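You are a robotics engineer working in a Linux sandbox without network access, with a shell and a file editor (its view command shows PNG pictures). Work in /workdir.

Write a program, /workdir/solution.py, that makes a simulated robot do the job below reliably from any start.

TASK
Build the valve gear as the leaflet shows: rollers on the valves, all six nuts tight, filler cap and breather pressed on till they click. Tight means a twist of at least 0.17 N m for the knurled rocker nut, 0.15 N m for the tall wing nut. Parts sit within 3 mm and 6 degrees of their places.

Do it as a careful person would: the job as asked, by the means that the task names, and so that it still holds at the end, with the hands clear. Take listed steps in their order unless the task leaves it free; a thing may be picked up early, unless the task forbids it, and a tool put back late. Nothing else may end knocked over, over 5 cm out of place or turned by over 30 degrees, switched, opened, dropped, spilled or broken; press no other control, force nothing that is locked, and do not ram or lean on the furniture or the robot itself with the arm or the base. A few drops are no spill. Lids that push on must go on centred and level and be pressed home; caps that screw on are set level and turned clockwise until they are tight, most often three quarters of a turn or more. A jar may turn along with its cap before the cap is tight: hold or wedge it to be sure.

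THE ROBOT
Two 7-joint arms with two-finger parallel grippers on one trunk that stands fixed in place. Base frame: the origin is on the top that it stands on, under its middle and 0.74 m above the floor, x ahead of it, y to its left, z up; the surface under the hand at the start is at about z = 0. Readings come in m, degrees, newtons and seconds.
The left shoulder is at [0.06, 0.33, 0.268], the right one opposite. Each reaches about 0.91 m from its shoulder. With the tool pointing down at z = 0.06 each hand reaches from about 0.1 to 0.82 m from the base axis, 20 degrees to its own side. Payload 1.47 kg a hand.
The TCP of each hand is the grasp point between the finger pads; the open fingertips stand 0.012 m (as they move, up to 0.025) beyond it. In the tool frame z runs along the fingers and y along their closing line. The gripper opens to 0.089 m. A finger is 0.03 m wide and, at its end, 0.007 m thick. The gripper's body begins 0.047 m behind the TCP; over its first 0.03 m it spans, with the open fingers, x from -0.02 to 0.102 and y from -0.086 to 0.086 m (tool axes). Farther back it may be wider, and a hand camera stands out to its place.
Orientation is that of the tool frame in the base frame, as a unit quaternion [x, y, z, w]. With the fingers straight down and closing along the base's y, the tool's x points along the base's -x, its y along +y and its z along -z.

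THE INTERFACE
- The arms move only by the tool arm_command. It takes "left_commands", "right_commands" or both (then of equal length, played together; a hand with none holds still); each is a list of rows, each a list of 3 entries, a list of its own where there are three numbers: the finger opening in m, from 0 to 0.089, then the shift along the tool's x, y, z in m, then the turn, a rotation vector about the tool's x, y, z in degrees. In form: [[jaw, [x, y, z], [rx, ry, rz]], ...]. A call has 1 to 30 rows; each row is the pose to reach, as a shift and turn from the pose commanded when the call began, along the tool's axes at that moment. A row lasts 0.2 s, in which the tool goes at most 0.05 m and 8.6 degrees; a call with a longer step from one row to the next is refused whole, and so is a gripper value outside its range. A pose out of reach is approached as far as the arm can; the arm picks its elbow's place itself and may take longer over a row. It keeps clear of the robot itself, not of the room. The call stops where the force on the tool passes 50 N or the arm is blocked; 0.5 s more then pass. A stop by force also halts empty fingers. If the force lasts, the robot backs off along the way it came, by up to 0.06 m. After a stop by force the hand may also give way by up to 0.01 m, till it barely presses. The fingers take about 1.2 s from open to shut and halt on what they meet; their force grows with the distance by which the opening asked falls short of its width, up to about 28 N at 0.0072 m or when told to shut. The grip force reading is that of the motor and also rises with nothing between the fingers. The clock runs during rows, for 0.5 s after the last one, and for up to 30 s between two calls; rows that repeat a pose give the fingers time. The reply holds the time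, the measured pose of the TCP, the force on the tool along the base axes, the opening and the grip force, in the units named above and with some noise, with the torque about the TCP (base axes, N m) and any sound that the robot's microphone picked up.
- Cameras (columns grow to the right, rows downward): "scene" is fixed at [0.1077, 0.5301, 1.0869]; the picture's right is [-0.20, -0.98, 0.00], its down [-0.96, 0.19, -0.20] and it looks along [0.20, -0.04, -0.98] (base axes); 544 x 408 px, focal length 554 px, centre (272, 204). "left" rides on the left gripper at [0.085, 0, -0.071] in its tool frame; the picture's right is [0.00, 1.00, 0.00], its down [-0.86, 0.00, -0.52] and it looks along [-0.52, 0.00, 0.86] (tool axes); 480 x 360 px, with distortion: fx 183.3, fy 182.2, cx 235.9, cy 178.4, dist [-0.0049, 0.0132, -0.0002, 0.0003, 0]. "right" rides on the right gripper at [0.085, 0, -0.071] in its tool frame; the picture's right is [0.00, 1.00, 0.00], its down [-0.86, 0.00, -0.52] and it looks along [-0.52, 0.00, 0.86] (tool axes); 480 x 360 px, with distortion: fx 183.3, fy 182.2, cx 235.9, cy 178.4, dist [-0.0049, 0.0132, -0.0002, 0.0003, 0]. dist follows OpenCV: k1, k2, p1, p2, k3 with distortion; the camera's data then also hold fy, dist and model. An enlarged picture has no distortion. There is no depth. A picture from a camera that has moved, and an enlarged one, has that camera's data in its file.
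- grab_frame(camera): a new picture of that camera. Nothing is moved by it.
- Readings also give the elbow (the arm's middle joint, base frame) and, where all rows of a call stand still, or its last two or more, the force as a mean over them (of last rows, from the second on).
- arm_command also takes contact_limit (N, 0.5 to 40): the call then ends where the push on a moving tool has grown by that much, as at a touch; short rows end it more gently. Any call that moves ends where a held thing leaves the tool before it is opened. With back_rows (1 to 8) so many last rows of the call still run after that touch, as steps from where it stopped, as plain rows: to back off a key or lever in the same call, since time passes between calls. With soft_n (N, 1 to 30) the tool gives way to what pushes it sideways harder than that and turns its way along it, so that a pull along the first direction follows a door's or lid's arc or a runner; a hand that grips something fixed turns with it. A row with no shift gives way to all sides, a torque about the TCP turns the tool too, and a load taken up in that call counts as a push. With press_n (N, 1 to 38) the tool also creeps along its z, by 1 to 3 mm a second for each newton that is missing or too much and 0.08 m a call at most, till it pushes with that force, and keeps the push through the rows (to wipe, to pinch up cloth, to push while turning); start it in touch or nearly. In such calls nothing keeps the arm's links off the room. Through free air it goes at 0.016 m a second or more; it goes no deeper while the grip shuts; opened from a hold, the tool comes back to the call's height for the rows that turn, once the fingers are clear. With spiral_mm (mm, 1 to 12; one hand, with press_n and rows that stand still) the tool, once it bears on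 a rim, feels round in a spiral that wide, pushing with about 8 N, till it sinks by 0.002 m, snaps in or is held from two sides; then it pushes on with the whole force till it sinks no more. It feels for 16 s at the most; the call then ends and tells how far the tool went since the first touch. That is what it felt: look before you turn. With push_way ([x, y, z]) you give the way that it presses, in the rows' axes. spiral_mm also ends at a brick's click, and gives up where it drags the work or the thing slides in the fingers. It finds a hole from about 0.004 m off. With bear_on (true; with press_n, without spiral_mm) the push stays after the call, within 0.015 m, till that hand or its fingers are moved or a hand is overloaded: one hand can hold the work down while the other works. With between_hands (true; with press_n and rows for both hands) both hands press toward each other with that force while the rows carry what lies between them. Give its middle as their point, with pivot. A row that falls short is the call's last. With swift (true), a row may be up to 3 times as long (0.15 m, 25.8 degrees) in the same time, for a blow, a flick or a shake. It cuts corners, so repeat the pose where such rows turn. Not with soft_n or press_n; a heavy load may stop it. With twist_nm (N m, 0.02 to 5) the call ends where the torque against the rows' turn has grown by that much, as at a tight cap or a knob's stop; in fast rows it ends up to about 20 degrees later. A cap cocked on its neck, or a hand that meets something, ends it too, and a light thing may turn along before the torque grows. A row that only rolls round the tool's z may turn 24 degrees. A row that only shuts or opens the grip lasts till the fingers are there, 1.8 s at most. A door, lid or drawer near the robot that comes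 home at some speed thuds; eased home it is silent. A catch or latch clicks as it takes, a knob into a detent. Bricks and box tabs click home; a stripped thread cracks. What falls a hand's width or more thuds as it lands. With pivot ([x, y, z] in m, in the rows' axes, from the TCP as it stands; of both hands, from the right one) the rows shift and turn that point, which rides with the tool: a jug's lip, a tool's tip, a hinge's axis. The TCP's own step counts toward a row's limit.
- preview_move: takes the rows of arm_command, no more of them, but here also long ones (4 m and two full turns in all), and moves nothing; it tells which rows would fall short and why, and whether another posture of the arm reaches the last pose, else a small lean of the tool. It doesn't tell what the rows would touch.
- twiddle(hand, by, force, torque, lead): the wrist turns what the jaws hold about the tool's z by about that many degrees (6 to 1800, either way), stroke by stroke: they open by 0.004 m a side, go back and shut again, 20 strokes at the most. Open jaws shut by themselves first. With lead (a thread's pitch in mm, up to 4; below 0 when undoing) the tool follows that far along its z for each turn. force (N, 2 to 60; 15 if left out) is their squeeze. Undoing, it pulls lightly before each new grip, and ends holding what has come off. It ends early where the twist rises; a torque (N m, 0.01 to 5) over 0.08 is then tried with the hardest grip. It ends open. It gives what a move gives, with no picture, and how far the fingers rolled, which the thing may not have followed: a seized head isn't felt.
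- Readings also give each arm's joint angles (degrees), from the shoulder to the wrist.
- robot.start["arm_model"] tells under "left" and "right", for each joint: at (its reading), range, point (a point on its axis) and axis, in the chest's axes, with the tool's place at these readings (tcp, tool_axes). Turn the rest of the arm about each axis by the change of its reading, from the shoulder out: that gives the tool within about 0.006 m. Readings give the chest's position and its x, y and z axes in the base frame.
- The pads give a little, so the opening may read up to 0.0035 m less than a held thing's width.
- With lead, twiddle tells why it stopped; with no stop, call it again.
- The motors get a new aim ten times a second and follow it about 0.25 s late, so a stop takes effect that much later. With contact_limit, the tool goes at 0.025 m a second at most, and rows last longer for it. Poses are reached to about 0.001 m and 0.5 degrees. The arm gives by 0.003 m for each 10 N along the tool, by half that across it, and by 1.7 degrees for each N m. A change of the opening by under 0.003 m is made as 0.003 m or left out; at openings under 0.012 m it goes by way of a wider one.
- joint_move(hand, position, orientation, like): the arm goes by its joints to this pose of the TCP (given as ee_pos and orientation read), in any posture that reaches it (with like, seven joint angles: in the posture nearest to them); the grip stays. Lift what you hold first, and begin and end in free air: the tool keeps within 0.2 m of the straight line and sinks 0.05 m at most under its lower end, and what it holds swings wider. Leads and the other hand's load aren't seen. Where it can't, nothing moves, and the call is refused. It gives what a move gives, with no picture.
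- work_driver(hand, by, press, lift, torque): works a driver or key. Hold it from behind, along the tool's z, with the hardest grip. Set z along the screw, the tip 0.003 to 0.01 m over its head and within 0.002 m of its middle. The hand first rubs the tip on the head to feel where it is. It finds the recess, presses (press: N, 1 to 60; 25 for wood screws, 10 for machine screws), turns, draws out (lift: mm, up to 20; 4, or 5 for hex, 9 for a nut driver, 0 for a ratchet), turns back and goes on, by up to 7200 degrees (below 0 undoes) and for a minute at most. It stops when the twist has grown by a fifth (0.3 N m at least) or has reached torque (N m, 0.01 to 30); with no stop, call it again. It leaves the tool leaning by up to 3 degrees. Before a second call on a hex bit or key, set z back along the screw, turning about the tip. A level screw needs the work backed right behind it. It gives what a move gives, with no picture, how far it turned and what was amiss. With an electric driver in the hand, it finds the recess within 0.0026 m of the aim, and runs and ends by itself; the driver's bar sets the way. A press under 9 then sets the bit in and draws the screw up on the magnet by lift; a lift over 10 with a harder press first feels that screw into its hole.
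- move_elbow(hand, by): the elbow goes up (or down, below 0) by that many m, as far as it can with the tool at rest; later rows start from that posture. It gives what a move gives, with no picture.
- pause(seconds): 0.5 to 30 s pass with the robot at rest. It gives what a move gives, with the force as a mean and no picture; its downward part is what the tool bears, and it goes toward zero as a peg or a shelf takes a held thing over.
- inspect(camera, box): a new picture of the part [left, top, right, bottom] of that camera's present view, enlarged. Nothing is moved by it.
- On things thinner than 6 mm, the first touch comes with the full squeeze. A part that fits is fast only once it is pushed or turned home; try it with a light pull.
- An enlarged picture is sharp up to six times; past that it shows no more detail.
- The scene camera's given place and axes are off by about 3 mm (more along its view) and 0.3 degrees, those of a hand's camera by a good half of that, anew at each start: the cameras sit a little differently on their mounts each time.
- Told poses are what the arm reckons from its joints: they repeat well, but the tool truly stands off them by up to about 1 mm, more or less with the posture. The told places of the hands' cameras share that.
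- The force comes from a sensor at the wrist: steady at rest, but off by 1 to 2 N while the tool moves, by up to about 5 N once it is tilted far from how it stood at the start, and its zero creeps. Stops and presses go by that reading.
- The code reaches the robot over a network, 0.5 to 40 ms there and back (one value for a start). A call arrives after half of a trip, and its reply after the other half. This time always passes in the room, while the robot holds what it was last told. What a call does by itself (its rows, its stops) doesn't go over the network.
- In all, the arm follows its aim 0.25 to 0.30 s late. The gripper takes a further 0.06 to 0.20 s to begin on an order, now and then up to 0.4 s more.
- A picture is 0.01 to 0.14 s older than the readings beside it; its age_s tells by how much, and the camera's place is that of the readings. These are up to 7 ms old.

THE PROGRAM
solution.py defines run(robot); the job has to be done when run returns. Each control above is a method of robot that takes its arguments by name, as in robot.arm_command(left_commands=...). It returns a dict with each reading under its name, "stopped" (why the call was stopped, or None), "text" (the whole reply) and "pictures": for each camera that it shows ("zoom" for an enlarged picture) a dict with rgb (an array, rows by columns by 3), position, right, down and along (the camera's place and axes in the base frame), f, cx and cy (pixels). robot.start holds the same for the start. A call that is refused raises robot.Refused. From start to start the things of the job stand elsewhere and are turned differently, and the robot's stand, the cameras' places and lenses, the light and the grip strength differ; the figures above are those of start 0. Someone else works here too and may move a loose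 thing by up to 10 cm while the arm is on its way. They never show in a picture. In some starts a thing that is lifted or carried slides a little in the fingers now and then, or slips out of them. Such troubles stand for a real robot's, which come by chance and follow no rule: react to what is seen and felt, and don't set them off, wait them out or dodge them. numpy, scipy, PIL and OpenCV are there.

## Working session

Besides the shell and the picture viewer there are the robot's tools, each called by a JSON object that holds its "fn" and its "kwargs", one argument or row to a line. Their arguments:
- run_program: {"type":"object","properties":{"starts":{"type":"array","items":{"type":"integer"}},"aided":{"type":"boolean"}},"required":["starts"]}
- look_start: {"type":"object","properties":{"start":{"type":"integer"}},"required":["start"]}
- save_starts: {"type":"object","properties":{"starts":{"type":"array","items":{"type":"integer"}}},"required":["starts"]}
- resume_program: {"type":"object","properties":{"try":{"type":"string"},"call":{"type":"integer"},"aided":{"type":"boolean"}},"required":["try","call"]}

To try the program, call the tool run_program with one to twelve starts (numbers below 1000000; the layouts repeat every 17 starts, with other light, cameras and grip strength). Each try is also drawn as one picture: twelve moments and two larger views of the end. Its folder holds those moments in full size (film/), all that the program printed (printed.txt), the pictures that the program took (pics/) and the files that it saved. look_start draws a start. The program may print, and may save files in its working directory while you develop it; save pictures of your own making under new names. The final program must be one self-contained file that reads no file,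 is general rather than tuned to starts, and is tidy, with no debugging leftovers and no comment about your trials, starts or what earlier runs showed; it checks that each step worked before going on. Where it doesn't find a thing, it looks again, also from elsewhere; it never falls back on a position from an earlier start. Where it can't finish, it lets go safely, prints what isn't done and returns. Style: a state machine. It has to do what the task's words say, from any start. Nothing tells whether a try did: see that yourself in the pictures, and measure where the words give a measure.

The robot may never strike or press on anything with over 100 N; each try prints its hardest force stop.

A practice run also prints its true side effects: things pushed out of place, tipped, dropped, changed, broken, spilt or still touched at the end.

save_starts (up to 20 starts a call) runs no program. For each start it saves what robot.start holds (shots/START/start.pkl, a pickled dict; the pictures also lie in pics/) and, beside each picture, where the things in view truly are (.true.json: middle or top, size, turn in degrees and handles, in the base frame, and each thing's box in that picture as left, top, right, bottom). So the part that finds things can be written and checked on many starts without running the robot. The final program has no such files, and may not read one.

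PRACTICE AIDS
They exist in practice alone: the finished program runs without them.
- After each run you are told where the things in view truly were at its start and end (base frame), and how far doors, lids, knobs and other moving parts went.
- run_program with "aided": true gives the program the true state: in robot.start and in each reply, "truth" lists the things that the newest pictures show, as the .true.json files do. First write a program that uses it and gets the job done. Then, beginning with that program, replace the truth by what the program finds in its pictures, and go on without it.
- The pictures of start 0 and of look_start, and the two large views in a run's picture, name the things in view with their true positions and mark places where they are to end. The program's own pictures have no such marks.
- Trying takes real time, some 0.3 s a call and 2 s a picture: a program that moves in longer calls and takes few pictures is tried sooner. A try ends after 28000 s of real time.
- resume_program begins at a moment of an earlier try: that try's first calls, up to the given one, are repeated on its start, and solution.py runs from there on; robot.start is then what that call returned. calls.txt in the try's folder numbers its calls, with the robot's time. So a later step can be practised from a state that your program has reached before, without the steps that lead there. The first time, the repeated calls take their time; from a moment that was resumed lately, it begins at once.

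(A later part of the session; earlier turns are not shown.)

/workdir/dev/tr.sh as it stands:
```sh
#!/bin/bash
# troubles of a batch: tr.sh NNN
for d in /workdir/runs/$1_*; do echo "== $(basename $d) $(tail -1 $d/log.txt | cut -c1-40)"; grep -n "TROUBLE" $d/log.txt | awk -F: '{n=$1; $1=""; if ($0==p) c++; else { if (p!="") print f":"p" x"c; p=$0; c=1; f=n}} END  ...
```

{"fn": "run_program", "kwargs": {
  "starts": [141,142,143,144,145,146,147,148]
}}

```text
start 141: the program ran to its end; ended at 2141 s after 897 calls; force stops 0; side effects: none; picture: runs/039_start141/film.png
truly, at the start (base frame, m): pushrod middle [0.326, 0.03, 0.039], turned -90.0 degrees; rocker arm middle [0.224, 0.223, 0.013], turned -19.0 degrees; pushrod middle [0.326, -0.01, 0.039], turned -90.0 degrees; rocker arm middle [0.328, 0.435, 0.018], turned -90.0 degrees; pushrod middle [0.326, -0.05, 0.039], turned -90.0 degrees; rocker arm middle [0.116, 0.237, 0.01], turned -57.0 degrees; pushrod middle [0.326, -0.09, 0.039], turned -90.0 degrees; rocker arm middle [0.089, 0.123, 0.01], turned -34.0 degrees; pushrod guide middle [0.461, 0.208, 0.005], turned -2.0 degrees; pushrod guide middle [0.375, 0.238, 0.005], turned 175.0 degrees; cork gasket middle [0.45, 0.377, 0.014], turned -90.0 degrees; clear rocker cover middle [0.439, 0.035, 0.043], turned -91.0 degrees; knurled rocker nut middle [0.276, 0.384, 0.012], turned 23.0 degrees; knurled rocker nut middle [0.366, 0.186, 0.008], turned 67.0 degrees; knurled rocker nut middle [0.181, 0.378, 0.008], turned 175.0 degrees; tall wing nut middle [0.254, 0.025, 0.062], turned -90.0 degrees
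truly, at the end (base frame, m): pushrod middle [0.315, 0.252, 0.049], turned -66.0 degrees; rocker arm middle [0.291, 0.252, 0.088], turned -90.0 degrees; pushrod middle [0.315, 0.212, 0.049], turned -70.0 degrees; rocker arm middle [0.291, 0.212, 0.088], turned -90.0 degrees; pushrod middle [0.315, 0.172, 0.049], turned -107.0 degrees; rocker arm middle [0.291, 0.172, 0.088], turned -90.0 degrees; pushrod middle [0.315, 0.133, 0.049], turned -140.0 degrees; rocker arm middle [0.29, 0.132, 0.088], turned -90.0 degrees; pushrod guide middle [0.316, 0.152, 0.055], turned 90.0 degrees; pushrod guide middle [0.316, 0.233, 0.055], turned -90.0 degrees; cork gasket middle [0.291, 0.192, 0.052], turned 90.0 degrees; clear rocker cover middle [0.29, 0.192, 0.097], turned -90.0 degrees; knurled rocker nut middle [0.29, 0.173, 0.101], turned 8.0 degrees; knurled rocker nut middle [0.29, 0.252, 0.101], turned -177.0 degrees; knurled rocker nut middle [0.29, 0.133, 0.101], turned 133.0 degrees; knurled rocker nut middle [0.29, 0.212, 0.101], turned 114.0 degrees
Setback in FASTEN: the knurled nut does not get tight

start 142: the program ran to its end; ended at 2027 s after 845 calls; force stops 0; side effects: none; picture: runs/039_start142/film.png
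truly, at the start (base frame, m): pushrod middle [0.326, 0.231, 0.039], turned -90.0 degrees; rocker arm middle [0.35, 0.696, 0.013], turned -179.0 degrees; pushrod middle [0.326, 0.191, 0.039], turned -90.0 degrees; rocker arm middle [0.155, 0.692, 0.01], turned -39.0 degrees; pushrod middle [0.326, 0.151, 0.039], turned -90.0 degrees; rocker arm middle [0.134, 0.527, 0.01], turned -136.0 degrees; pushrod middle [0.326, 0.111, 0.039], turned -90.0 degrees; rocker arm middle [0.265, 0.531, 0.012], turned 79.0 degrees; pushrod guide middle [0.187, 0.305, 0.005], turned 141.0 degrees; pushrod guide middle [0.49, 0.419, 0.005], turned 56.0 degrees; cork gasket middle [0.45, 0.578, 0.014], turned -90.0 degrees; clear rocker cover middle [0.426, 0.177, 0.043], turned -76.0 degrees; knurled rocker nut middle [0.333, 0.523, 0.008], turned -83.0 degrees; knurled rocker nut middle [0.141, 0.629, 0.008], turned -49.0 degrees; knurled rocker nut middle [0.267, 0.586, 0.012], turned -87.0 degrees; knurled rocker nut middle [0.365, 0.478, 0.008], turned 90.0 degrees
truly, at the end (base frame, m): pushrod middle [0.315, 0.453, 0.049], turned 81.0 degrees; rocker arm middle [0.29, 0.453, 0.088], turned -90.0 degrees; pushrod middle [0.315, 0.412, 0.049], turned -93.0 degrees; rocker arm middle [0.291, 0.412, 0.088], turned -90.0 degrees; pushrod middle [0.315, 0.372, 0.049], turned -89.0 degrees; rocker arm middle [0.291, 0.333, 0.088], turned -90.0 degrees; pushrod middle [0.315, 0.333, 0.049], turned -77.0 degrees; rocker arm middle [0.291, 0.373, 0.088], turned -90.0 degrees; pushrod guide middle [0.316, 0.433, 0.055], turned -90.0 degrees; pushrod guide middle [0.314, 0.353, 0.055], turned -90.0 degrees; cork gasket middle [0.29, 0.393, 0.052], turned 90.0 degrees; clear rocker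 cover middle [0.29, 0.392, 0.097], turned -90.0 degrees; knurled rocker nut middle [0.29, 0.413, 0.101], turned -107.0 degrees; knurled rocker nut middle [0.29, 0.333, 0.101], turned -149.0 degrees; knurled rocker nut middle [0.29, 0.453, 0.101], turned 123.0 degrees; knurled rocker nut middle [0.29, 0.373, 0.101], turned 82.0 degrees

start 143: the program ran to its end; ended at 2032 s after 832 calls; force stops 0; side effects: none; picture: runs/039_start143/film.png
truly, at the start (base frame, m): pushrod middle [0.326, 0.23, 0.039], turned -90.0 degrees; rocker arm middle [0.364, 0.573, 0.014], turned 149.0 degrees; pushrod middle [0.326, 0.19, 0.039], turned -90.0 degrees; rocker arm middle [0.275, 0.596, 0.016], turned -89.0 degrees; pushrod middle [0.326, 0.15, 0.039], turned -90.0 degrees; rocker arm middle [0.454, 0.352, 0.01], turned -107.0 degrees; pushrod middle [0.326, 0.11, 0.039], turned -90.0 degrees; rocker arm middle [0.461, 0.424, 0.01], turned -41.0 degrees; pushrod guide middle [0.384, 0.422, 0.005], turned -10.0 degrees; pushrod guide middle [0.143, 0.459, 0.005], turned 151.0 degrees; cork gasket middle [0.45, 0.577, 0.014], turned -90.0 degrees; clear rocker cover middle [0.409, 0.203, 0.043], turned -95.0 degrees; knurled rocker nut middle [0.153, 0.643, 0.008], turned -180.0 degrees; knurled rocker nut middle [0.242, 0.663, 0.012], turned 14.0 degrees; knurled rocker nut middle [0.178, 0.525, 0.008], turned 34.0 degrees; knurled rocker nut middle [0.161, 0.366, 0.008], turned -149.0 degrees
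truly, at the end (base frame, m): pushrod middle [0.315, 0.453, 0.049], turned -26.0 degrees; rocker arm middle [0.291, 0.453, 0.088], turned -90.0 degrees; pushrod middle [0.315, 0.413, 0.049], turned -23.0 degrees; rocker arm middle [0.291, 0.373, 0.088], turned -90.0 degrees; pushrod middle [0.315, 0.373, 0.049], turned -15.0 degrees; rocker arm middle [0.291, 0.413, 0.088], turned -90.0 degrees; pushrod middle [0.315, 0.332, 0.049], turned -12.0 degrees; rocker arm middle [0.291, 0.332, 0.088], turned -90.0 degrees; pushrod guide middle [0.316, 0.352, 0.055], turned -90.0 degrees; pushrod guide middle [0.316, 0.433, 0.055], turned 90.0 degrees; cork gasket middle [0.29, 0.392, 0.052], turned -90.0 degrees; clear rocker cover middle [0.29, 0.392, 0.097], turned -90.0 degrees; knurled rocker nut middle [0.29, 0.333, 0.101], turned 106.0 degrees; knurled rocker nut middle [0.29, 0.373, 0.101], turned 121.0 degrees; knurled rocker nut middle [0.29, 0.412, 0.101], turned -119.0 degrees; knurled rocker nut middle [0.29, 0.452, 0.101], turned -159.0 degrees

start 144: the program ran to its end; ended at 2112 s after 892 calls; force stops 0; side effects: none; picture: runs/039_start144/film.png
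truly, at the start (base frame, m): pushrod middle [0.326, 0.13, 0.039], turned -90.0 degrees; rocker arm middle [0.37, 0.624, 0.01], turned 89.0 degrees; pushrod middle [0.326, 0.09, 0.039], turned -90.0 degrees; rocker arm middle [0.183, 0.346, 0.01], turned -42.0 degrees; pushrod middle [0.326, 0.05, 0.039], turned -90.0 degrees; rocker arm middle [0.328, 0.495, 0.018], turned -90.0 degrees; pushrod middle [0.326, 0.01, 0.039], turned -90.0 degrees; rocker arm middle [0.306, 0.425, 0.014], turned -161.0 degrees; pushrod guide middle [0.366, 0.345, 0.005], turned -103.0 degrees; pushrod guide middle [0.154, 0.262, 0.005], turned -167.0 degrees; cork gasket middle [0.45, 0.477, 0.014], turned -90.0 degrees; clear rocker cover middle [0.451, 0.097, 0.043], turned -88.0 degrees; knurled rocker nut middle [0.164, 0.625, 0.008], turned -113.0 degrees; knurled rocker nut middle [0.13, 0.505, 0.008], turned -136.0 degrees; knurled rocker nut middle [0.364, 0.555, 0.012], turned -117.0 degrees; knurled rocker nut middle [0.07, 0.418, 0.008], turned 21.0 degrees
truly, at the end (base frame, m): pushrod middle [0.316, 0.353, 0.049], turned 66.0 degrees; rocker arm middle [0.291, 0.272, 0.088], turned -90.0 degrees; pushrod middle [0.316, 0.313, 0.049], turned -70.0 degrees; rocker arm middle [0.29, 0.312, 0.088], turned -90.0 degrees; pushrod middle [0.315, 0.272, 0.049], turned -63.0 degrees; rocker arm middle [0.291, 0.353, 0.088], turned -90.0 degrees; pushrod middle [0.316, 0.233, 0.049], turned 29.0 degrees; rocker arm middle [0.291, 0.232, 0.088], turned -90.0 degrees; pushrod guide middle [0.316, 0.252, 0.055], turned -90.0 degrees; pushrod guide middle [0.316, 0.332, 0.055], turned -90.0 degrees; cork gasket middle [0.291, 0.292, 0.052], turned 90.0 degrees; clear rocker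 cover middle [0.29, 0.293, 0.097], turned -90.0 degrees; knurled rocker nut middle [0.29, 0.232, 0.101], turned -52.0 degrees; knurled rocker nut middle [0.29, 0.312, 0.101], turned -102.0 degrees; knurled rocker nut middle [0.29, 0.353, 0.101], turned -95.0 degrees; knurled rocker nut middle [0.29, 0.273, 0.101], turned 143.0 degrees
Setback in PICK: the pushrod guide is no longer where it was

start 145: the program ran to its end; ended at 2639 s after 1481 calls; force stops 0; side effects: none; picture: runs/039_start145/film.png
truly, at the start (base frame, m): pushrod middle [0.276, 0.38, 0.039], turned -90.0 degrees; rocker arm middle [0.054, 0.762, 0.01], turned -14.0 degrees; pushrod middle [0.276, 0.34, 0.039], turned -90.0 degrees; rocker arm middle [0.23, 0.805, 0.015], turned 101.0 degrees; pushrod middle [0.276, 0.3, 0.039], turned -90.0 degrees; pushrod middle [0.276, 0.26, 0.039], turned -90.0 degrees; rocker arm middle [0.161, 0.558, 0.01], turned -79.0 degrees; pushrod guide middle [0.325, 0.618, 0.005], turned 107.0 degrees; pushrod guide middle [0.402, 0.518, 0.005], turned 26.0 degrees; cork gasket middle [0.4, 0.727, 0.014], turned -90.0 degrees; clear rocker cover middle [0.383, 0.328, 0.043], turned -81.0 degrees; knurled rocker nut middle [0.041, 0.59, 0.008], turned -139.0 degrees; knurled rocker nut middle [0.093, 0.567, 0.008], turned 57.0 degrees; knurled rocker nut middle [0.269, 0.668, 0.01], turned 170.0 degrees; knurled rocker nut middle [0.149, 0.865, 0.008], turned 79.0 degrees; tall wing nut middle [0.204, 0.375, 0.062], turned -90.0 degrees
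truly, at the end (base frame, m): pushrod middle [0.265, 0.603, 0.049], turned -26.0 degrees; rocker arm middle [0.24, 0.523, 0.088], turned -90.0 degrees; rocker arm middle [0.241, 0.482, 0.088], turned -90.0 degrees; rocker arm middle [0.24, 0.563, 0.088], turned -90.0 degrees; pushrod middle [0.266, 0.482, 0.049], turned -45.0 degrees; rocker arm middle [0.241, 0.603, 0.088], turned -90.0 degrees; pushrod guide middle [0.266, 0.502, 0.055], turned 90.0 degrees; pushrod guide middle [0.266, 0.583, 0.055], turned 90.0 degrees; cork gasket middle [0.24, 0.543, 0.052], turned 90.0 degrees; clear rocker cover middle [0.24, 0.543, 0.097], turned -90.0 degrees; knurled rocker nut middle [0.24, 0.602, 0.101], turned 171.0 degrees; knurled rocker nut middle [0.24, 0.482, 0.101], turned -18.0 degrees; knurled rocker nut middle [0.24, 0.563, 0.101], turned -48.0 degrees; knurled rocker nut middle [0.24, 0.523, 0.101], turned 159.0 degrees; tall wing nut middle [0.24, 0.446, 0.098], turned -143.0 degrees; tall wing nut middle [0.359, 0.34, 0.006], turned -66.0 degrees
Setback in PICK: the wing nut did not come up
Setback in PICK: the wing nut is no longer where it was
Setback in PICK: the wing nut did not come up
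Not done: wing nut (1), breather (1), filler cap (1)

start 146: the program ran to its end; ended at 1978 s after 833 calls; force stops 0; side effects: none; picture: runs/039_start146/film.png
truly, at the start (base frame, m): pushrod middle [0.326, 0.331, 0.039], turned -90.0 degrees; rocker arm middle [0.369, 0.833, 0.01], turned 96.0 degrees; pushrod middle [0.326, 0.291, 0.039], turned -90.0 degrees; rocker arm middle [0.116, 0.781, 0.01], turned 77.0 degrees; pushrod middle [0.326, 0.251, 0.039], turned -90.0 degrees; rocker arm middle [0.284, 0.742, 0.016], turned -74.0 degrees; pushrod middle [0.326, 0.211, 0.039], turned -90.0 degrees; rocker arm middle [0.202, 0.581, 0.01], turned -23.0 degrees; pushrod guide middle [0.118, 0.574, 0.005], turned 54.0 degrees; pushrod guide middle [0.137, 0.465, 0.005], turned -77.0 degrees; cork gasket middle [0.45, 0.678, 0.014], turned -90.0 degrees; clear rocker cover middle [0.427, 0.385, 0.043], turned -81.0 degrees; knurled rocker nut middle [0.217, 0.682, 0.008], turned -91.0 degrees; knurled rocker nut middle [0.253, 0.826, 0.008], turned 104.0 degrees; knurled rocker nut middle [0.085, 0.668, 0.008], turned 124.0 degrees; knurled rocker nut middle [0.288, 0.629, 0.008], turned 83.0 degrees
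truly, at the end (base frame, m): rocker arm middle [0.291, 0.472, 0.088], turned -90.0 degrees; rocker arm middle [0.291, 0.433, 0.088], turned -90.0 degrees; pushrod middle [0.315, 0.473, 0.049], turned -26.0 degrees; rocker arm middle [0.29, 0.553, 0.088], turned -90.0 degrees; pushrod middle [0.315, 0.433, 0.049], turned 159.0 degrees; rocker arm middle [0.291, 0.513, 0.088], turned -90.0 degrees; pushrod guide middle [0.316, 0.453, 0.055], turned -90.0 degrees; pushrod guide middle [0.316, 0.533, 0.055], turned -90.0 degrees; cork gasket middle [0.29, 0.493, 0.052], turned 90.0 degrees; clear rocker cover middle [0.29, 0.493, 0.097], turned -90.0 degrees; knurled rocker nut middle [0.29, 0.513, 0.101], turned 3.0 degrees; knurled rocker nut middle [0.29, 0.473, 0.101], turned -46.0 degrees; knurled rocker nut middle [0.29, 0.433, 0.101], turned 68.0 degrees; knurled rocker nut middle [0.29, 0.553, 0.101], turned 61.0 degrees; tall wing nut middle [0.29, 0.589, 0.098], turned 141.0 degrees; tall wing nut middle [0.29, 0.397, 0.098], turned -82.0 degrees
Setback in PICK: the arm fell short by 0.182 m: stopped in row 3 (left hand): the arm was blocked (arm near the robot's body); the commanded pose is now the measured one
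Setback in PICK: the wing nut did not come up

start 147: the program ran to its end; ended at 2149 s after 937 calls; force stops 0; side effects: none; picture: runs/039_start147/film.png
truly, at the start (base frame, m): pushrod middle [0.276, 0.18, 0.039], turned -90.0 degrees; rocker arm middle [0.389, 0.664, 0.01], turned 106.0 degrees; pushrod middle [0.276, 0.14, 0.039], turned -90.0 degrees; rocker arm middle [0.162, 0.42, 0.01], turned 78.0 degrees; pushrod middle [0.276, 0.1, 0.039], turned -90.0 degrees; rocker arm middle [0.105, 0.525, 0.01], turned 71.0 degrees; pushrod middle [0.276, 0.06, 0.039], turned -90.0 degrees; rocker arm middle [0.3, 0.472, 0.01], turned 72.0 degrees; pushrod guide middle [0.398, 0.36, 0.005], turned 134.0 degrees; pushrod guide middle [0.316, 0.292, 0.005], turned -118.0 degrees; cork gasket middle [0.4, 0.527, 0.014], turned -90.0 degrees; clear rocker cover middle [0.4, 0.167, 0.043], turned -90.0 degrees; knurled rocker nut middle [0.501, 0.586, 0.008], turned 155.0 degrees; knurled rocker nut middle [0.323, 0.525, 0.009], turned 123.0 degrees; knurled rocker nut middle [0.134, 0.646, 0.008], turned -132.0 degrees; knurled rocker nut middle [0.082, 0.459, 0.008], turned -81.0 degrees
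truly, at the end (base frame, m): pushrod middle [0.265, 0.403, 0.049], turned -19.0 degrees; rocker arm middle [0.24, 0.323, 0.088], turned -91.0 degrees; pushrod middle [0.265, 0.363, 0.049], turned 79.0 degrees; rocker arm middle [0.24, 0.362, 0.088], turned -90.0 degrees; pushrod middle [0.265, 0.323, 0.049], turned -101.0 degrees; rocker arm middle [0.24, 0.282, 0.088], turned -90.0 degrees; pushrod middle [0.265, 0.282, 0.049], turned 52.0 degrees; rocker arm middle [0.24, 0.402, 0.088], turned -90.0 degrees; pushrod guide middle [0.266, 0.303, 0.055], turned 90.0 degrees; pushrod guide middle [0.265, 0.382, 0.055], turned 90.0 degrees; cork gasket middle [0.241, 0.343, 0.052], turned 90.0 degrees; clear rocker cover middle [0.24, 0.343, 0.097], turned -90.0 degrees; knurled rocker nut middle [0.24, 0.402, 0.101], turned 120.0 degrees; knurled rocker nut middle [0.24, 0.362, 0.101], turned 68.0 degrees; knurled rocker nut middle [0.24, 0.282, 0.101], turned 162.0 degrees; knurled rocker nut middle [0.24, 0.323, 0.101], turned 129.0 degrees
Setback in FIT: the arm fell short by 0.022 m: None

start 148: the program ran to its end; ended at 3267 s after 1446 calls; force stops 0; side effects: none; picture: runs/039_start148/film.png
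truly, at the start (base frame, m): pushrod middle [0.326, -0.069, 0.039], turned -90.0 degrees; rocker arm middle [0.137, 0.404, 0.01], turned 125.0 degrees; pushrod middle [0.326, -0.109, 0.039], turned -90.0 degrees; rocker arm middle [0.102, 0.215, 0.01], turned 28.0 degrees; pushrod middle [0.326, -0.149, 0.039], turned -90.0 degrees; rocker arm middle [0.395, 0.076, 0.01], turned 84.0 degrees; pushrod middle [0.326, -0.189, 0.039], turned -90.0 degrees; rocker arm middle [0.167, 0.03, 0.01], turned -170.0 degrees; pushrod guide middle [0.41, 0.132, 0.005], turned -139.0 degrees; pushrod guide middle [0.35, 0.219, 0.005], turned 178.0 degrees; cork gasket middle [0.45, 0.278, 0.014], turned -90.0 degrees; clear rocker cover middle [0.432, -0.112, 0.043], turned -103.0 degrees; knurled rocker nut middle [0.233, 0.25, 0.012], turned -146.0 degrees; knurled rocker nut middle [0.392, 0.436, 0.008], turned -180.0 degrees; knurled rocker nut middle [0.276, 0.321, 0.012], turned -43.0 degrees; knurled rocker nut middle [0.157, 0.132, 0.008], turned -108.0 degrees
truly, at the end (base frame, m): pushrod middle [0.315, 0.152, 0.049], turned -144.0 degrees; rocker arm middle [0.291, 0.113, 0.088], turned -90.0 degrees; pushrod middle [0.315, 0.113, 0.049], turned 100.0 degrees; rocker arm middle [0.29, 0.073, 0.088], turned -91.0 degrees; pushrod middle [0.315, 0.072, 0.049], turned -121.0 degrees; rocker arm middle [0.29, 0.033, 0.088], turned -90.0 degrees; pushrod middle [0.315, 0.032, 0.049], turned -15.0 degrees; rocker arm middle [0.29, 0.152, 0.088], turned -90.0 degrees; pushrod guide middle [0.315, 0.133, 0.055], turned -90.0 degrees; pushrod guide middle [0.316, 0.052, 0.055], turned 90.0 degrees; cork gasket middle [0.291, 0.093, 0.052], turned 90.0 degrees; clear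 rocker cover middle [0.29, 0.093, 0.097], turned -90.0 degrees; knurled rocker nut middle [0.29, 0.073, 0.101], turned 108.0 degrees; knurled rocker nut middle [0.29, 0.153, 0.101], turned -117.0 degrees; knurled rocker nut middle [0.29, 0.033, 0.101], turned 82.0 degrees; knurled rocker nut middle [0.29, 0.113, 0.101], turned -41.0 degrees
Setback in FIT: the arm fell short by 0.079 m: stopped in row 10 (left hand): the held thing left the tool; the commanded pose is now the measured one
Setback in IDENTIFY: no pushrod is in sight
Setback in IDENTIFY: no pushrod is in sight
Setback in IDENTIFY: no pushrod is in sight
Setback in IDENTIFY: no pushrod is in sight
Setback in IDENTIFY: no pushrod is in sight
Setback in IDENTIFY: no pushrod is in sight
Setback in IDENTIFY: no pushrod is in sight
Setback in IDENTIFY: no pushrod is in sight
Setback in FIT: the wing nut does not go home
```

```bash
cd /workdir; bash dev/tr.sh 039 60 200 | cut -c1-220 | head -120; grep "leant on" runs/039*/trace.txt | cut -c1-250 | head
```

```text
== 039_start141 2139 cpu152 FINISH 0 
342: FASTEN the knurled nut does not get tight x1
== 039_start142 2026 cpu145 FINISH 0 
== 039_start143 2031 cpu152 FINISH 0 
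== 039_start144 2111 cpu155 FINISH 0 
137: PICK the pushrod guide is no longer where it was x1
== 039_start145 2638 cpu396 FINISH 3 wing nut
380: PICK the wing nut did not come up x1
516: PICK the wing nut is no longer where it was x1
594: PICK the wing nut did not come up x1
== 039_start146 1976 cpu138 FINISH 0 
135: PICK the arm fell short by 0.182 m  stopped in row 3 (left hand)  the arm was blocked (arm near the robot's body); the commanded pose is now the measured one x1
422: PICK the wing nut did not come up x1
== 039_start147 2148 cpu182 FINISH 0 
317: FIT the arm fell short by 0.022 m  None x1
== 039_start148 3266 cpu568 FINISH 0 
106: FIT the arm fell short by 0.079 m  stopped in row 10 (left hand)  the held thing left the tool; the commanded pose is now the measured one x1
172: IDENTIFY no pushrod is in sight x8
817: FIT the wing nut does not go home x1
```

```bash
cd /workdir; cat dev/src/70_job.py
```

```text
# ---------------------------------------------------------------- the job

class State(Enum):
    GET_READY = auto()
    SEARCH = auto()
    IDENTIFY = auto()
    CHOOSE = auto()
    MEASURE = auto()
    PLAN = auto()
    DRAG = auto()
    PICK = auto()
    LAY_DOWN = auto()
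    FIT = auto()
    FASTEN = auto()
    CHECK = auto()
    RECOVER = auto()
    FINISH = auto()


PATIENCE = 20  # how many setbacks one part may take


class Job:
    """The state machine: each state is a method that does its step, checks it and names the next state."""

    def __init__(self, robot):
        self.bench = Bench([Chain(robot.start, side).foot for side in ("left", "right")])
        self.arm, self.idle_arm = Arm(robot, "left", self.bench), Arm(robot, "right", self.bench)
        self.steps = [(kind, seat) for kind in LEAFLET_ORDER for seat in kind.seats]
        self.part = self.stance = self.origin = self.lost_at = None
        self.to_seat, self.eyes = True, []  # whether the part is bound for its seat; where the bench was searched from
        self.in_way_of = []  # where the parts lie that the chosen one is moved away from
        self.searches = self.setbacks = self.retries = 0  # since a part was last found, fitted, picked

    @property
    def kind(self):
        return self.steps[0][0]

    @property
    def seat(self):
        return self.bench.station @ self.steps[0][1]

    @property
    def goal(self):
        """The chosen part's seat, or None if it is only to be moved."""
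        return self.seat if self.to_seat else None

    def run(self, state=State.GET_READY):
        while state:
            say(f"{self.arm.reply['t']:.0f} cpu{_time.process_time():.0f} {state.name} {len(self.steps)} {self.part.kind.name if self.part else ''}")  #DBG
            checkpoint(self, state)  #DBG
            try:
                state = getattr(self, state.name.lower())()
            except Exception as trouble:  # whatever goes wrong, the job has to end with the hand empty and clear
                say('TROUBLE', state.name, trouble if isinstance(trouble, Trouble) else 'CRASH ' + __import__('traceback').format_exc())  #DBG
                print(f"Setback in {state.name}: {trouble}")
                self.setbacks += 1
                state = None if state is State.FINISH else State.RECOVER if self.setbacks < PATIENCE else State.FINISH
        if self.steps:
            left = Counter(kind.name for kind, _ in self.steps)
            print("Not done:", ", ".join(f"{name} ({count})" for name, count in left.items()))

    # -- finding the station and the parts

    def get_ready(self):
        arm, bench = self.arm, self.bench
        self.idle_arm.travel(shift(0.25, -0.6, 0.36) @ tool_down(150))
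        for x, y in ((0.36, 0.3), (0.36, 0.05), (0.36, 0.52), (0.44, 0.2)):
            arm.travel(shift(x, y, 0.42) @ tool_down(180, 20))
            wide = arm.picture()
            station = find_station(wide)
            if station is not None:
                bench.station, bench.leaflet, arm.chain.wall = station, find_leaflet(wide, station), station @ WALL
                say('leaflet', show(bench.leaflet))  #DBG
                break
        else:
            raise Trouble("the head is not in sight")
        bench.parts = [Part(kind, bench.station @ home) for kind in LEAFLET_ORDER for home in kind.homes]
        self.spot(wide, [COVERS, GASKETS])
        views = []
        for yaw in (180, 90, 0, 270):
            views.append(arm.look(corners(HEAD, bench.station), 0.27, 0.0, [v.eye for v in views[-1:]], yaw, at=HEAD))
        bench.station, arm.mount = calibrate(views, bench.station)
        say('calibrated', show(bench.station), (arm.mount[:3, 3] / MM).round(1))  #DBG
        for part, home in zip(bench.parts, (home for kind in LEAFLET_ORDER for home in kind.homes)):
            part.T = bench.station @ home
        return State.SEARCH

    def search(self):
        """Looks the bench over, each time from other places; after the first time, only till nothing is missing."""
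        arm, bench, earlier = self.arm, self.bench, list(self.eyes)
        grid = carry(bench.station, box_of_shifts((340, 340, 0), 20) + 0.012 * Z)
        grid = grid[bench.within(grid) & bench.covers(grid) & (grid[:, 0] > -0.02)]
        grid = grid[HEAD.solids.at(bench.station).distance(grid) > 0]
        close = np.linalg.norm(grid[:, None] - grid, axis=2) < 0.13
        urge = np.ones(len(grid))
        if self.lost_at is not None:
            urge += 20 * np.exp(-0.5 * (np.linalg.norm(grid - self.lost_at, axis=1) / 0.07) ** 2)
        self.searches, self.setbacks = self.searches + 1, self.setbacks + 1
        if self.searches > 1:
            bench.mirages = []
        while (close @ urge).max() > 2.5 and (not earlier or bench.missing()):
            i = np.argmax((close @ urge) * (1 - 0.5 * np.linalg.norm(grid - arm.T[:3, 3], axis=1)))
            targets = grid[close[i] & (urge > 0)]
            urge[close[i]] = np.maximum(0, urge[close[i]] - 0.35)
            try:
                picture = arm.look(np.vstack([targets, grid[i]]), 0.33, 0.06, earlier[-12:], opening=0.03)
            except Trouble:
                urge[close[i]] = 0
                continue
            self.eyes.append(picture.eye)
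            self.spot(picture, self.sought())
            seen = np.ones(len(grid), bool)
            for offset in (0.03 * X, -0.03 * X, 0.03 * Y, -0.03 * Y):
                seen &= picture.inside(picture.project(grid + offset)) & ~picture.hand.hide(grid + offset, picture.eye)
            fixed = bench.solids(*bench.loose())
            urge[seen & ~fixed.hide(grid + 0.015 * Z, picture.eye)] = 0
        self.lost_at = None
        if self.searches > 1 and bench.missing():
            self.search_station()
        return State.IDENTIFY

    def search_station(self):
        """Notes guesses at where a missing part is: on a stand, in its seat or somewhere on the head."""
        bench = self.bench
        picture = self.arm.look(corners(HEAD, bench.station), 0.25, 0.01, self.eyes[-1:], opening=0.03, at=HEAD)
        self.eyes.append(picture.eye)
        for kind in bench.missing():
            stands = [bench.station @ home for home in kind.homes] + ([self.seat] if kind is self.kind else [])
            guesses = guesses_on_head(picture, kind, bench) if kind.is_small else []
            for guess in guesses + [Part(kind, T, 0.7) for T in stands]:
                bench.note(guess)

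    def sought(self, *also):
        """The kinds that an unknown thing may be: those that are missing, and small ones that may have been moved."""
        return [kind for kind in LEAFLET_ORDER if kind in (*also, *self.bench.missing())
                or kind.is_small and not kind.homes and self.bench.loose(kind)]

    def spot(self, picture, kinds):
        """Notes the parts that a picture just taken shows, enlarging each small thing to tell what it is."""
        bench, tried, more = self.bench, [], True
        while more:
            more = False
            for pixel, length, choice in list(sightings(picture, bench, kinds)):
                point = picture.on_level(pixel, 0.01)
                if (not choice or not bench.covers(point[None])[0]
                        or any(span(pixel, at) < 4 and set(choice) <= set(others) for at, others in tried)):
                    continue
                tried.append((pixel, choice))
                view = self.arm.picture(point[None], length / 2 * MM + 0.02) if choice[0].is_small else picture
                part = recognised([view], choice, point, length, bench, bench.solids(*bench.unsure()))
                more |= bench.note(part) and part.is_sure

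    def identify(self):
        """While a part is missing, takes a close look at the things that may be it."""
        bench = self.bench
        say('known:', *(f'{p.kind.name[-5:]} {(p.centre / MM).round().astype(int).tolist()} {p.clarity:.2f};' for p in bench.loose() if not p.kind.homes))  #DBG
        doubtful = [part for part in bench.loose() if not part.is_sure or not part.measured and not part.stands
                    and (bench.surplus(part.kind) > 0 or self.searches > 2)]
        if bench.missing() and doubtful:
            self.examine(min(doubtful, key=lambda part: abs(part.clarity - 1) - 0.3 * (part.kind in bench.missing())))
            return State.IDENTIFY
        bench.parts = [part for part in bench.parts if part.is_sure]
        if bench.missing() and self.searches < 2:
            return State.SEARCH
        if not bench.loose(self.kind):
            raise Trouble(f"no {self.kind.name} is in sight")
        self.searches = 0
        return State.CHOOSE

    def choose(self):
        if not self.steps or self.setbacks >= PATIENCE:
            return State.FINISH
        parts = self.bench.loose(self.kind)
        if not parts:
            return State.SEARCH
        self.part = min(parts, key=lambda part: (span(part.centre, self.seat[:3, 3]) > 0.06,
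                                                 part.setbacks - part.measured - part.clarity))
        self.to_seat, self.in_way_of = True, []
        return State.MEASURE

    def measure(self):
        """Finds the exact pose of the chosen part, and of the parts beside it."""
        kind = self.part.kind
        for part in [self.part] + self.bench.neighbours(self.part, 0.03):
            if not part.measured and (part is self.part or not part.stands):
                self.examine(part)
            if self.part not in self.bench.loose(kind):
                return State.CHOOSE
        return State.PLAN

    def examine(self, part):
        """Fits a part to close pictures from several sides. It may turn out to be another kind, or not to be there."""
        arm, bench, kind = self.arm, self.bench, part.kind
        others, pictures = bench.solids(part, *bench.unsure()), []

        def look(guess):
            pictures.append(arm.look(corners(guess.shape, guess.T), 0.17 + 1.2 * guess.shape.reach,
                                     0.015 if guess.is_sure else 0.03, [p.eye for p in pictures], at=part, opening=0.04))

        look(part)
        look(part)
        fit = standing_fit(pictures, part, others) if part.stands else full_fit(pictures, kind, part.centre, bench, others)
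        say('  examined', kind.name, [p.name for p in pictures], fit, 'from', show(part.T))  #DBG
        found = Part(kind, tidied(kind, fit.T), fit.clarity(kind))
        if found.clarity < 1.2 and kind.is_small:
            other = recognised(pictures, [k for k in self.sought(kind) if k.is_small], part.centre, 50, bench, others)
            found = max(found, other, key=lambda guess: guess.clarity)
        if found.is_sure and tilt_of(found.T) > 2:
            with suppress(Trouble):
                look(found)
            fit = polished(pictures, found.shape, [found.T], bench, others)
            found.T = tidied(found.kind, fit.T)
            say('  third view', pictures[-1].name, fit)  #DBG
        bench.forget(part)
        if found.is_sure and found.kind.is_small and not bench.can_lie(found): say('  impossible', found.kind.name, show(found.T), found.clarity)  #DBG
        if bench.is_known(found) or not found.is_sure or found.kind.is_small and not bench.can_lie(found):
            self.lost_at = part.centre if part.is_sure else self.lost_at
            return
        bench.mirages.pop()
        bench.parts.append(part)
        part.kind, part.clarity, part.measured = found.kind, found.clarity, True
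        part.T = shift(z=max(0.0, -carry(found.T, found.shape.cloud)[:, 2].min())) @ found.T

    # -- taking a part

    def plan(self):
        """Chooses a grasp: straight to the seat if one serves, else by way of a free spot. Where there is no good
        one, a neighbour is moved first or the part is dragged into the open."""
        arm, bench, part = self.arm, self.bench, self.part
        if self.to_seat and sits(part.kind, part.T, self.seat) and (part.is_fast or not part.kind.fastening):
            return self.next_step()
        if is_on_stud(part, self.goal):
            part.T = shift(*self.seat[:2, 3], part.T[2, 3]) @ turn(Z, yaw_of(part.T))
        around = [other for other in bench.neighbours(part, 0.1) if not other.stands and part.setbacks < 3]
        beside = [other for other in bench.neighbours(part, 0.03) if other in around]
        for other in beside:
            if lies_on(other, part):
                return self.move_first(other)
        grasp = at_part(arm, part, self.goal)
        if not grasp or grasp.doubt + part.setbacks > 4.5:
            freed = beside and at_part(arm, part, None, *beside)
            if freed and freed.doubt < (grasp.doubt - 2 if grasp else 4.5):
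                return self.move_first(beside[0])
            self.stance = part.kind.is_small and not part.stands and not is_on_stud(part, self.goal) and at_drag(arm, part)
            if self.stance:
                say('  plan drag', show(self.stance.T), self.stance.pull.round(3), 'grasp', grasp and round(grasp.doubt, 1), round(self.stance.cost, 1))  #DBG
                return State.DRAG
        if grasp:
            self.stance, self.to_seat = grasp, grasp.to_seat
            say('  plan', 'seat' if self.to_seat else 'move', show(self.stance.T), 'G', show(self.stance.G), 'w', self.stance.width, 'open', self.stance.opening, round(self.stance.doubt, 1), round(self.stance.cost, 1))  #DBG
            return State.PICK
        if around:
            return self.move_first(around[0])
        part.setbacks, part.measured = part.setbacks + 1, False
        raise Trouble(f"no grasp reaches the {part.kind.name}")

    def move_first(self, other):
        """Turns to a part that is in the way of the chosen one."""
        self.part.setbacks, self.part.measured = self.part.setbacks + 1, False
        self.in_way_of.append(self.part.centre)
        self.part, self.to_seat = other, False
        return State.MEASURE

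    def drag(self):
        """Sets the shut fingertips lightly on the part and draws it along the bench; it is then looked for anew."""
        arm, part, stance = self.arm, self.part, self.stance
        self.bench.failed_tools.append(stance.T)
        above, *then = drag_path(stance)
        arm.travel(above, then, 0.0, stance.bend)
        part.measured = False
        if arm.feel(shift(z=0.008) @ stance.T, 5, 0.004):
            raise Trouble(f"the fingers do not reach the {part.kind.name}")
        arm.feel(shift(z=-0.004) @ stance.T, 3)
        say('  touched', ((arm.T - stance.T)[:3, 3] / MM).round(1), arm.force)  #DBG
        arm.go(shift(z=-0.0015) @ arm.aim)
        say('  pressing', arm.force)  #DBG
        end = pose(stance.pull) @ arm.aim
        for _ in range(8):
            left = arm.off(end)
            if not arm.feel(end, 14, 0.004) or arm.off(end) > left - MM or span(arm.force) > 8:
                break
        say('  dragged', ((arm.T - stance.T)[:3, 3] / MM).round(1), arm.force, arm.reply['stopped'])  #DBG
        part.T = pose((arm.T - stance.T)[:3, 3] * (1, 1, 0)) @ part.T
< truncated lines 287-369 >
... part on a free spot, to take it better from there."""
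        arm, part = self.arm, self.arm.load
        found = at_rest(arm, self.seat if part.kind is self.kind else None, self.in_way_of)
        if not found:
            raise Trouble(f"there is no place to lay the {part.kind.name}")
        self.bench.failed_tools.append(found.T)
        arm.travel(shift(z=0.04) @ found.T, [found.T])
        arm.feel(shift(z=-0.002) @ found.T, 3, 0.003)
        say('  laid', show(part.T), arm.force)  #DBG
        self.bench.failed_tools.pop()
        part.T, part.moves = self.bench.levelled(part.shape, part.T), part.moves + 1
        self.setbacks += 1
        self.let_go(found.opening)
        return State.CHOOSE

    # -- fitting a part

    def fit(self):
        """Lines the part up over its seat by sight and lowers it until it bears."""
        arm, bench, part, kind = self.arm, self.bench, self.part, self.kind
        if self.retries:
            self.measure_hold()
        self.stance = at_seat(arm, kind, self.seat, inverse(arm.hold), arm.held_width, Relief(bench.solids(part)), 3 * MM)
        if not self.stance:
            return State.LAY_DOWN
        path = seat_path(kind, self.stance.T)
        arm.travel(path[0], path[1:])
        seat, arm.sounds = self.seat, ""
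        for attempt in range(1 if kind.fall else 2):
            seat = self.line_up(seat, has_missed=attempt > 0)
            arm.feel(shift(z=kind.fall or -0.002) @ seat @ inverse(arm.hold), 6)
            say(f'  lowered to {(part.T[2, 3] - seat[2, 3]) / MM:.1f}', arm.force, arm.reply['left_torque'], (arm.reply['stopped'] or '')[:40])  #DBG
            if self.is_threaded(seat) if kind.fall else self.goes_in(seat):
                return State.FASTEN
            arm.go(shift(z=max(0.004, seat[2, 3] + kind.entry + 0.006 - part.T[2, 3])) @ arm.aim, step=0.01)
        raise Trouble(f"the {kind.name} does not go home")

    def goes_in(self, seat):
        """Whether the part is in its hole or on its stud; where it bears on the rim, feels round for the way in.
        A nut that has strayed far on the way has gone down beside its stud."""
        kind, wiggle = self.kind, np.linspace(0.5, 2.5, 25) * np.sin(np.linspace(0, 6 * np.pi, 25))
        lined_up, wanted = self.arm.T, seat[2, 3] + (min(kind.entry - 0.002, 0.011) if kind.fastening else 0.002)
        if kind is RODS and not self.taps_in(seat):
            return False
        for options in [{"spiral_mm": 3}] + ([] if kind.is_round else [{"turns": wiggle}]):
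            if self.part.T[2, 3] > wanted:
                self.arm.push(6, **options)
                say(f'  {list(options)[0]} to {(self.part.T[2, 3] - seat[2, 3]) / MM:.1f}', self.arm.reply['stopped'], self.arm.force)  #DBG
        has_strayed = kind.torque > 0 and span(self.arm.T[:2, 3], lined_up[:2, 3]) > 0.003
        return seat[2, 3] - 0.005 < self.part.T[2, 3] < wanted and not has_strayed

    def taps_in(self, seat):
        """Whether a rod gets past the rim of its hole. It is lifted from try to try: dragging would turn it in the pads."""
        arm, below_rim = self.arm, seat[2, 3] + self.kind.entry - 0.008
        home = shift(z=-0.002) @ seat @ inverse(arm.hold)
        for heading in (0, 180, 90, 270):
            if self.part.T[2, 3] > below_rim:
                tool = pose(spin(Z * (yaw_of(home) + heading)) @ X * 2 * MM) @ home
                arm.go(shift(z=0.006) @ arm.aim)
                arm.go(raised(tool, arm.aim[2, 3]))
                arm.feel(tool, 4)
                say(f'  tap {heading} to {(self.part.T[2, 3] - seat[2, 3]) / MM:.1f}', arm.force)  #DBG
        return self.part.T[2, 3] < below_rim

    def is_threaded(self, seat):
        """Whether both holes of the gasket are on their studs. It gives way in the pads, so only a look tells."""
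        self.measure_hold()
        say('  holes', ((carry(self.part.T, np.outer(END_STUDS, Y) * MM)[:, 2] - seat[2, 3]) / MM).round(1), self.arm.width)  #DBG
        return carry(self.part.T, np.outer(END_STUDS, Y) * MM)[:, 2].max() < seat[2, 3] + self.kind.entry - 0.0035

    def line_up(self, seat, has_missed):
        """Brings the part just above its seat, measuring both in one picture; gives the seat as seen from there."""
        arm, bench, part, kind = self.arm, self.bench, self.part, self.kind
        over = shift(z=kind.entry + 0.005)
        for _ in range(4):
            seat = nearest_likeness(kind, seat, part.T)
            tool = over @ seat @ inverse(arm.hold)
            arm.go(pose((*tool[:2, 3], max(tool[2, 3], arm.T[2, 3])), tool[:3, :3]), step=0.02)
            if arm.off(tool) > 0.003 and arm.feel(tool, 4, 0.004):
                arm.go(shift(z=0.01) @ arm.aim)
            picture = self.measure_hold(0.04, has_missed)
            if not self.to_seat:
                raise Trouble(f"the {kind.name} has turned in the fingers")
            head = Fit.of([picture], HEAD, bench.station, stiffness((1.5, 1.5, 0.5, 0.15, 0.15, 0.2)), bench.solids(HEAD))
            seat = nearest_likeness(kind, head.T @ self.steps[0][1], part.T)
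            error = np.abs(corners(part.shape, over @ seat) - corners(part.shape, part.T))[:, :2].max()
            say('  head', head, ((head.T - bench.station)[:3, 3] / MM).round(1), f'error {error / MM:.1f}')  #DBG
            if error < 0.003:
                arm.go(over @ seat @ inverse(arm.hold))
                return seat
        raise Trouble(f"the {kind.name} cannot be lined up")

    def fasten(self):
        """Makes the part fast or just lets it go; one that has to fall the last bit is then measured anew."""
        getattr(self, self.kind.fastening or ("slip_out" if self.kind.fall else "leave"))()
        if self.kind.fall:
            self.part.T, self.setbacks = shift(z=-self.kind.fall / 2) @ self.part.T, self.setbacks + 1
            return State.CHOOSE
        return State.CHECK

    def leave(self):
        self.let_go(self.stance.opening)

    def slip_out(self):
        """Lets the gasket fall. The inner finger has no room beside the rockers, so it leans out before it rises."""
        arm, opening = self.arm, self.stance.opening
        arm.load = None
        arm.jaw(opening)
        tips = carry(arm.aim, (0, 0, fingertip(opening) - 0.005))
        along = self.seat[:3, 1] * np.sign(carry(inverse(self.seat), tips)[0])
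        arm.feel(pose(tips) @ turn(along, 10) @ pose(-tips) @ arm.aim, 10)
        say('  leant', show(arm.T), arm.force, arm.width, arm.reply['stopped'])  #DBG
        arm.feel(arm.aim @ shift(z=-0.03), 10, 0.003)
        say('  slipped out', show(arm.T), arm.force, arm.width, arm.reply['stopped'])  #DBG
        self.let_go(opening, 0.03)

    def twiddle(self):
        """Runs a knurled nut down its stud till it is tight, setting the hand to the nut's height now and then."""
        arm, part, bottom = self.arm, self.part, self.seat[2, 3]
        arm.load, height, grip = None, min(part.T[2, 3] - bottom, NUT_THREAD), self.kind.grips[0]
        above_nut = (grip.middle[2] - grip.depth) * MM + fingertip(grip.width * MM)
        for _ in range(12):
            reply = arm.call("twiddle", hand=arm.side, by=540, lead=NUT_PITCH / MM, torque=self.kind.torque + 0.05)
            say('  twiddle', show(arm.T), f'{((arm.T @ arm.hold)[2, 3] - self.seat[2, 3]) / MM:.1f}', reply.get('fingers rolled'), reply['stopped'], arm.sounds, arm.width)  #DBG
            height = max(0.0, height - NUT_PITCH * reply["fingers rolled"] / 360)
            part.T = pose((*part.T[:2, 3], bottom + height), part.T[:3, :3])
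            part.is_fast = "torque asked for" in (reply["stopped"] or "")
            if reply["stopped"]:
                break
            arm.go(shift(z=part.T[2, 3] + above_nut - arm.T[2, 3]) @ arm.aim, arm.width)
        self.let_go(max(self.stance.opening, arm.width))
        if not part.is_fast:
            raise Trouble(f"the {part.kind.name} does not get tight")

    def strokes(self):
        """Screws a wing nut down by half turns, taking the fingers off and back in between, till it is tight."""
        arm, part, axis = self.arm, self.part, self.arm.aim
        arm.load = None
        for _ in range(30):
            gone = wrap(spin_of(inverse(axis) @ arm.aim)[2] - 90) + 90
            if gone > 150:
                axis, gone = shift(z=-WING_PITCH / 2) @ axis, gone - 180
                arm.jaw(0.02)
                arm.rows([(0.02, (0, 0, -0.02), (0, 0, 0))] * 2)
                if arm.T[2, 3] < axis[2, 3] + 0.015:
                    break
                arm.rows([(0.02, (0, 0, 0), (0, 0, -19.9 * k)) for k in range(1, 10)])
                arm.go(axis @ turn(Z, gone))
                arm.jaw(0.0)
            if arm.width < 0.003:
                break
            turns = np.linspace(0, min(180 - gone, 179.5), 10)[1:]
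            reply = arm.rows([(0.0, (0, 0, WING_PITCH * a / 360), (0, 0, a)) for a in turns], twist_nm=0.1)
            say('  stroke', show(arm.T), f'{((arm.T @ arm.hold)[2, 3] - self.seat[2, 3]) / MM:.1f}', arm.force, arm.torque, (reply['stopped'] or '')[:60])  #DBG
            part.is_fast = bool(reply["stopped"]) and self.nip_up()
            part.T = arm.T @ arm.hold
            if part.is_fast:
                break
        self.let_go(0.02)
        if not part.is_fast:
            raise Trouble(f"the {part.kind.name} does not get tight")

    def nip_up(self):
        """Turns on in small steps; tells whether the twist at rest has passed that of a tight nut."""
        arm = self.arm
        for _ in range(10):
            arm.rows([(0.0, (0, 0, 0), (0, 0, min(k, 3))) for k in range(1, 7)])
            twist = arm.torque[2] + np.cross(arm.T[:3, 3] - self.seat[:3, 3], arm.force)[2]  #DBG
            say('   nip', show(arm.T), arm.force, arm.torque, f'{twist:.3f}', arm.reply['stopped'], arm.sounds)  #DBG
            if arm.torque[2] > self.kind.torque + 0.06:
                return True
        return False

    def press(self):
        """Presses the part on till it clicks: in the fingers and, if that does not do, with their shut tips."""
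        arm, part = self.arm, self.part
        part.is_fast = self.clicks(15, 20, 25)
        part.T = pose((*part.T[:2, 3], self.seat[2, 3]), part.T[:3, :3])
        self.let_go(self.stance.opening, 0.04)
        if part.is_fast:
            return
        tips = pose(carry(part.T, (0, 0, part.shape.cloud[:, 2].max() + fingertip(0.0))), arm.aim[:3, :3])
        arm.jaw(0.0)
        arm.go(shift(z=0.016) @ tips)
        arm.feel(shift(z=-0.004) @ tips, 4)
        part.is_fast = arm.T[2, 3] < tips[2, 3] + 0.007 and self.clicks(25, 31, 37)
        arm.go(shift(z=0.04) @ arm.aim, step=0.015)
        if not part.is_fast:
            raise Trouble(f"the {part.kind.name} does not click")

    def clicks(self, *forces):
        """Presses down ever harder, till the click is heard; tells whether it was."""
        for force in forces:
            if "snap" not in self.arm.sounds:
                self.arm.push(force)
                say('  press', force, f'{(self.part.T[2, 3] - self.seat[2, 3]) / MM:.1f} {self.arm.T[2, 3] / MM:.1f}', self.arm.force, self.arm.sounds)  #DBG
        return "snap" in self.arm.sounds

    def check(self):
        """Looks whether the part, now let go, sits in its place; if that is not plain, also from other sides."""
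        arm, part, kind = self.arm, self.part, self.kind
        seat, others = nearest_likeness(kind, self.seat, part.T), self.bench.solids(part)
        part.T, pictures = seat, [arm.picture(corners(part.shape, seat), 0.02)]
        while True:
            slack = (1.5, 1.5, 1, 1, 1, 4) if len(pictures) == 1 else (3, 3, 3, 3, 3, 6)
            fit = Fit.of(pictures, part.shape, seat, stiffness(slack), others)
            say('  check', [p.name for p in pictures], fit, ((fit.T - seat)[:3, 3] / MM).round(1), true_of(pictures[-1], part))  #DBG
            if fit.edges > kind.plain + (0.1, 0.0, -0.05)[len(pictures) - 1] and sits(kind, fit.T, seat):
                return self.next_step()
            if len(pictures) == 3:
                raise Trouble(f"the {kind.name} does not sit in its place")
            eyes = [picture.eye for picture in pictures]
            pictures.append(arm.look(corners(part.shape, seat), 0.17 + part.shape.reach, 0.015, eyes, at=part))

    def next_step(self):
        self.part.fitted, self.part, self.setbacks = True, None, 0
        self.steps.pop(0)
        return State.CHOOSE

    # -- when a step has failed

    def recover(self):
        """Goes on with the part if it is still in the fingers; else takes the hand away and looks for the part."""
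        arm, bench, part = self.arm, self.bench, self.arm.load
        if bench.station is None:
            return State.GET_READY
        if part:
            arm.jaw(0.0)
            say('  holding', arm.width, arm.sounds, show(arm.T))  #DBG
        if part and arm.width > 0.002:
            self.retries += 1
            if arm.T[2, 3] < 0.2 and arm.feel(shift(z=0.04) @ arm.aim, 12, 0.004):
                self.let_go(min(arm.width + 0.008, WIDEST))
                return State.CHOOSE
            is_sound = arm.width > arm.held_width - 0.0055
            return State.FIT if is_sound and self.to_seat and self.retries % 3 == 1 else State.LAY_DOWN
        arm.load = None
        if part:
            seats = [nearest_likeness(part.kind, self.seat, part.T)] if part.kind is self.kind else []
            self.lose(part, self.origin, *seats)
        elif self.part in bench.parts:
            self.part.setbacks += 0.5
            if self.part.setbacks > 2.5 and not self.part.stands and not self.part.is_fast:
                bench.forget(self.part)
        if arm.T[2, 3] < 0.2:
            if not part and arm.opening < 0.001 < arm.width:
                arm.jaw(min(arm.width + 0.008, WIDEST))
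            clear = arm.aim @ shift(z=-0.04)
            if arm.feel(clear, 10, 0.005):
                arm.feel(clear, 25, 0.005)
        return State.IDENTIFY if part else State.CHOOSE

    def lose(self, part, *catches):
        """Notes where a part that has left the fingers is to be looked for: first where it may have dropped straight in."""
        self.bench.parts.remove(part)
        self.bench.mirages, self.lost_at, self.part = [], part.centre * (1, 1, 0), None
        for T in catches:
            if span(T[:2, 3], part.T[:2, 3]) < 0.04:
                self.bench.note(Part(part.kind, T, 1.0))

    def finish(self):
        """Puts down whatever is still in the fingers and takes the hand clear of the work."""
        arm = self.arm
        if arm.load:
            with suppress(Trouble):
                self.lay_down()
        if arm.load:
            with suppress(Trouble):
                arm.feel(shift(z=-arm.aim[2, 3]) @ arm.aim, 4, 0.005)
            self.let_go(min(arm.width + 0.012, WIDEST))
        arm.go(raised(arm.aim, 0.25))
        return None


def run(robot):
    Job(robot).run()
```

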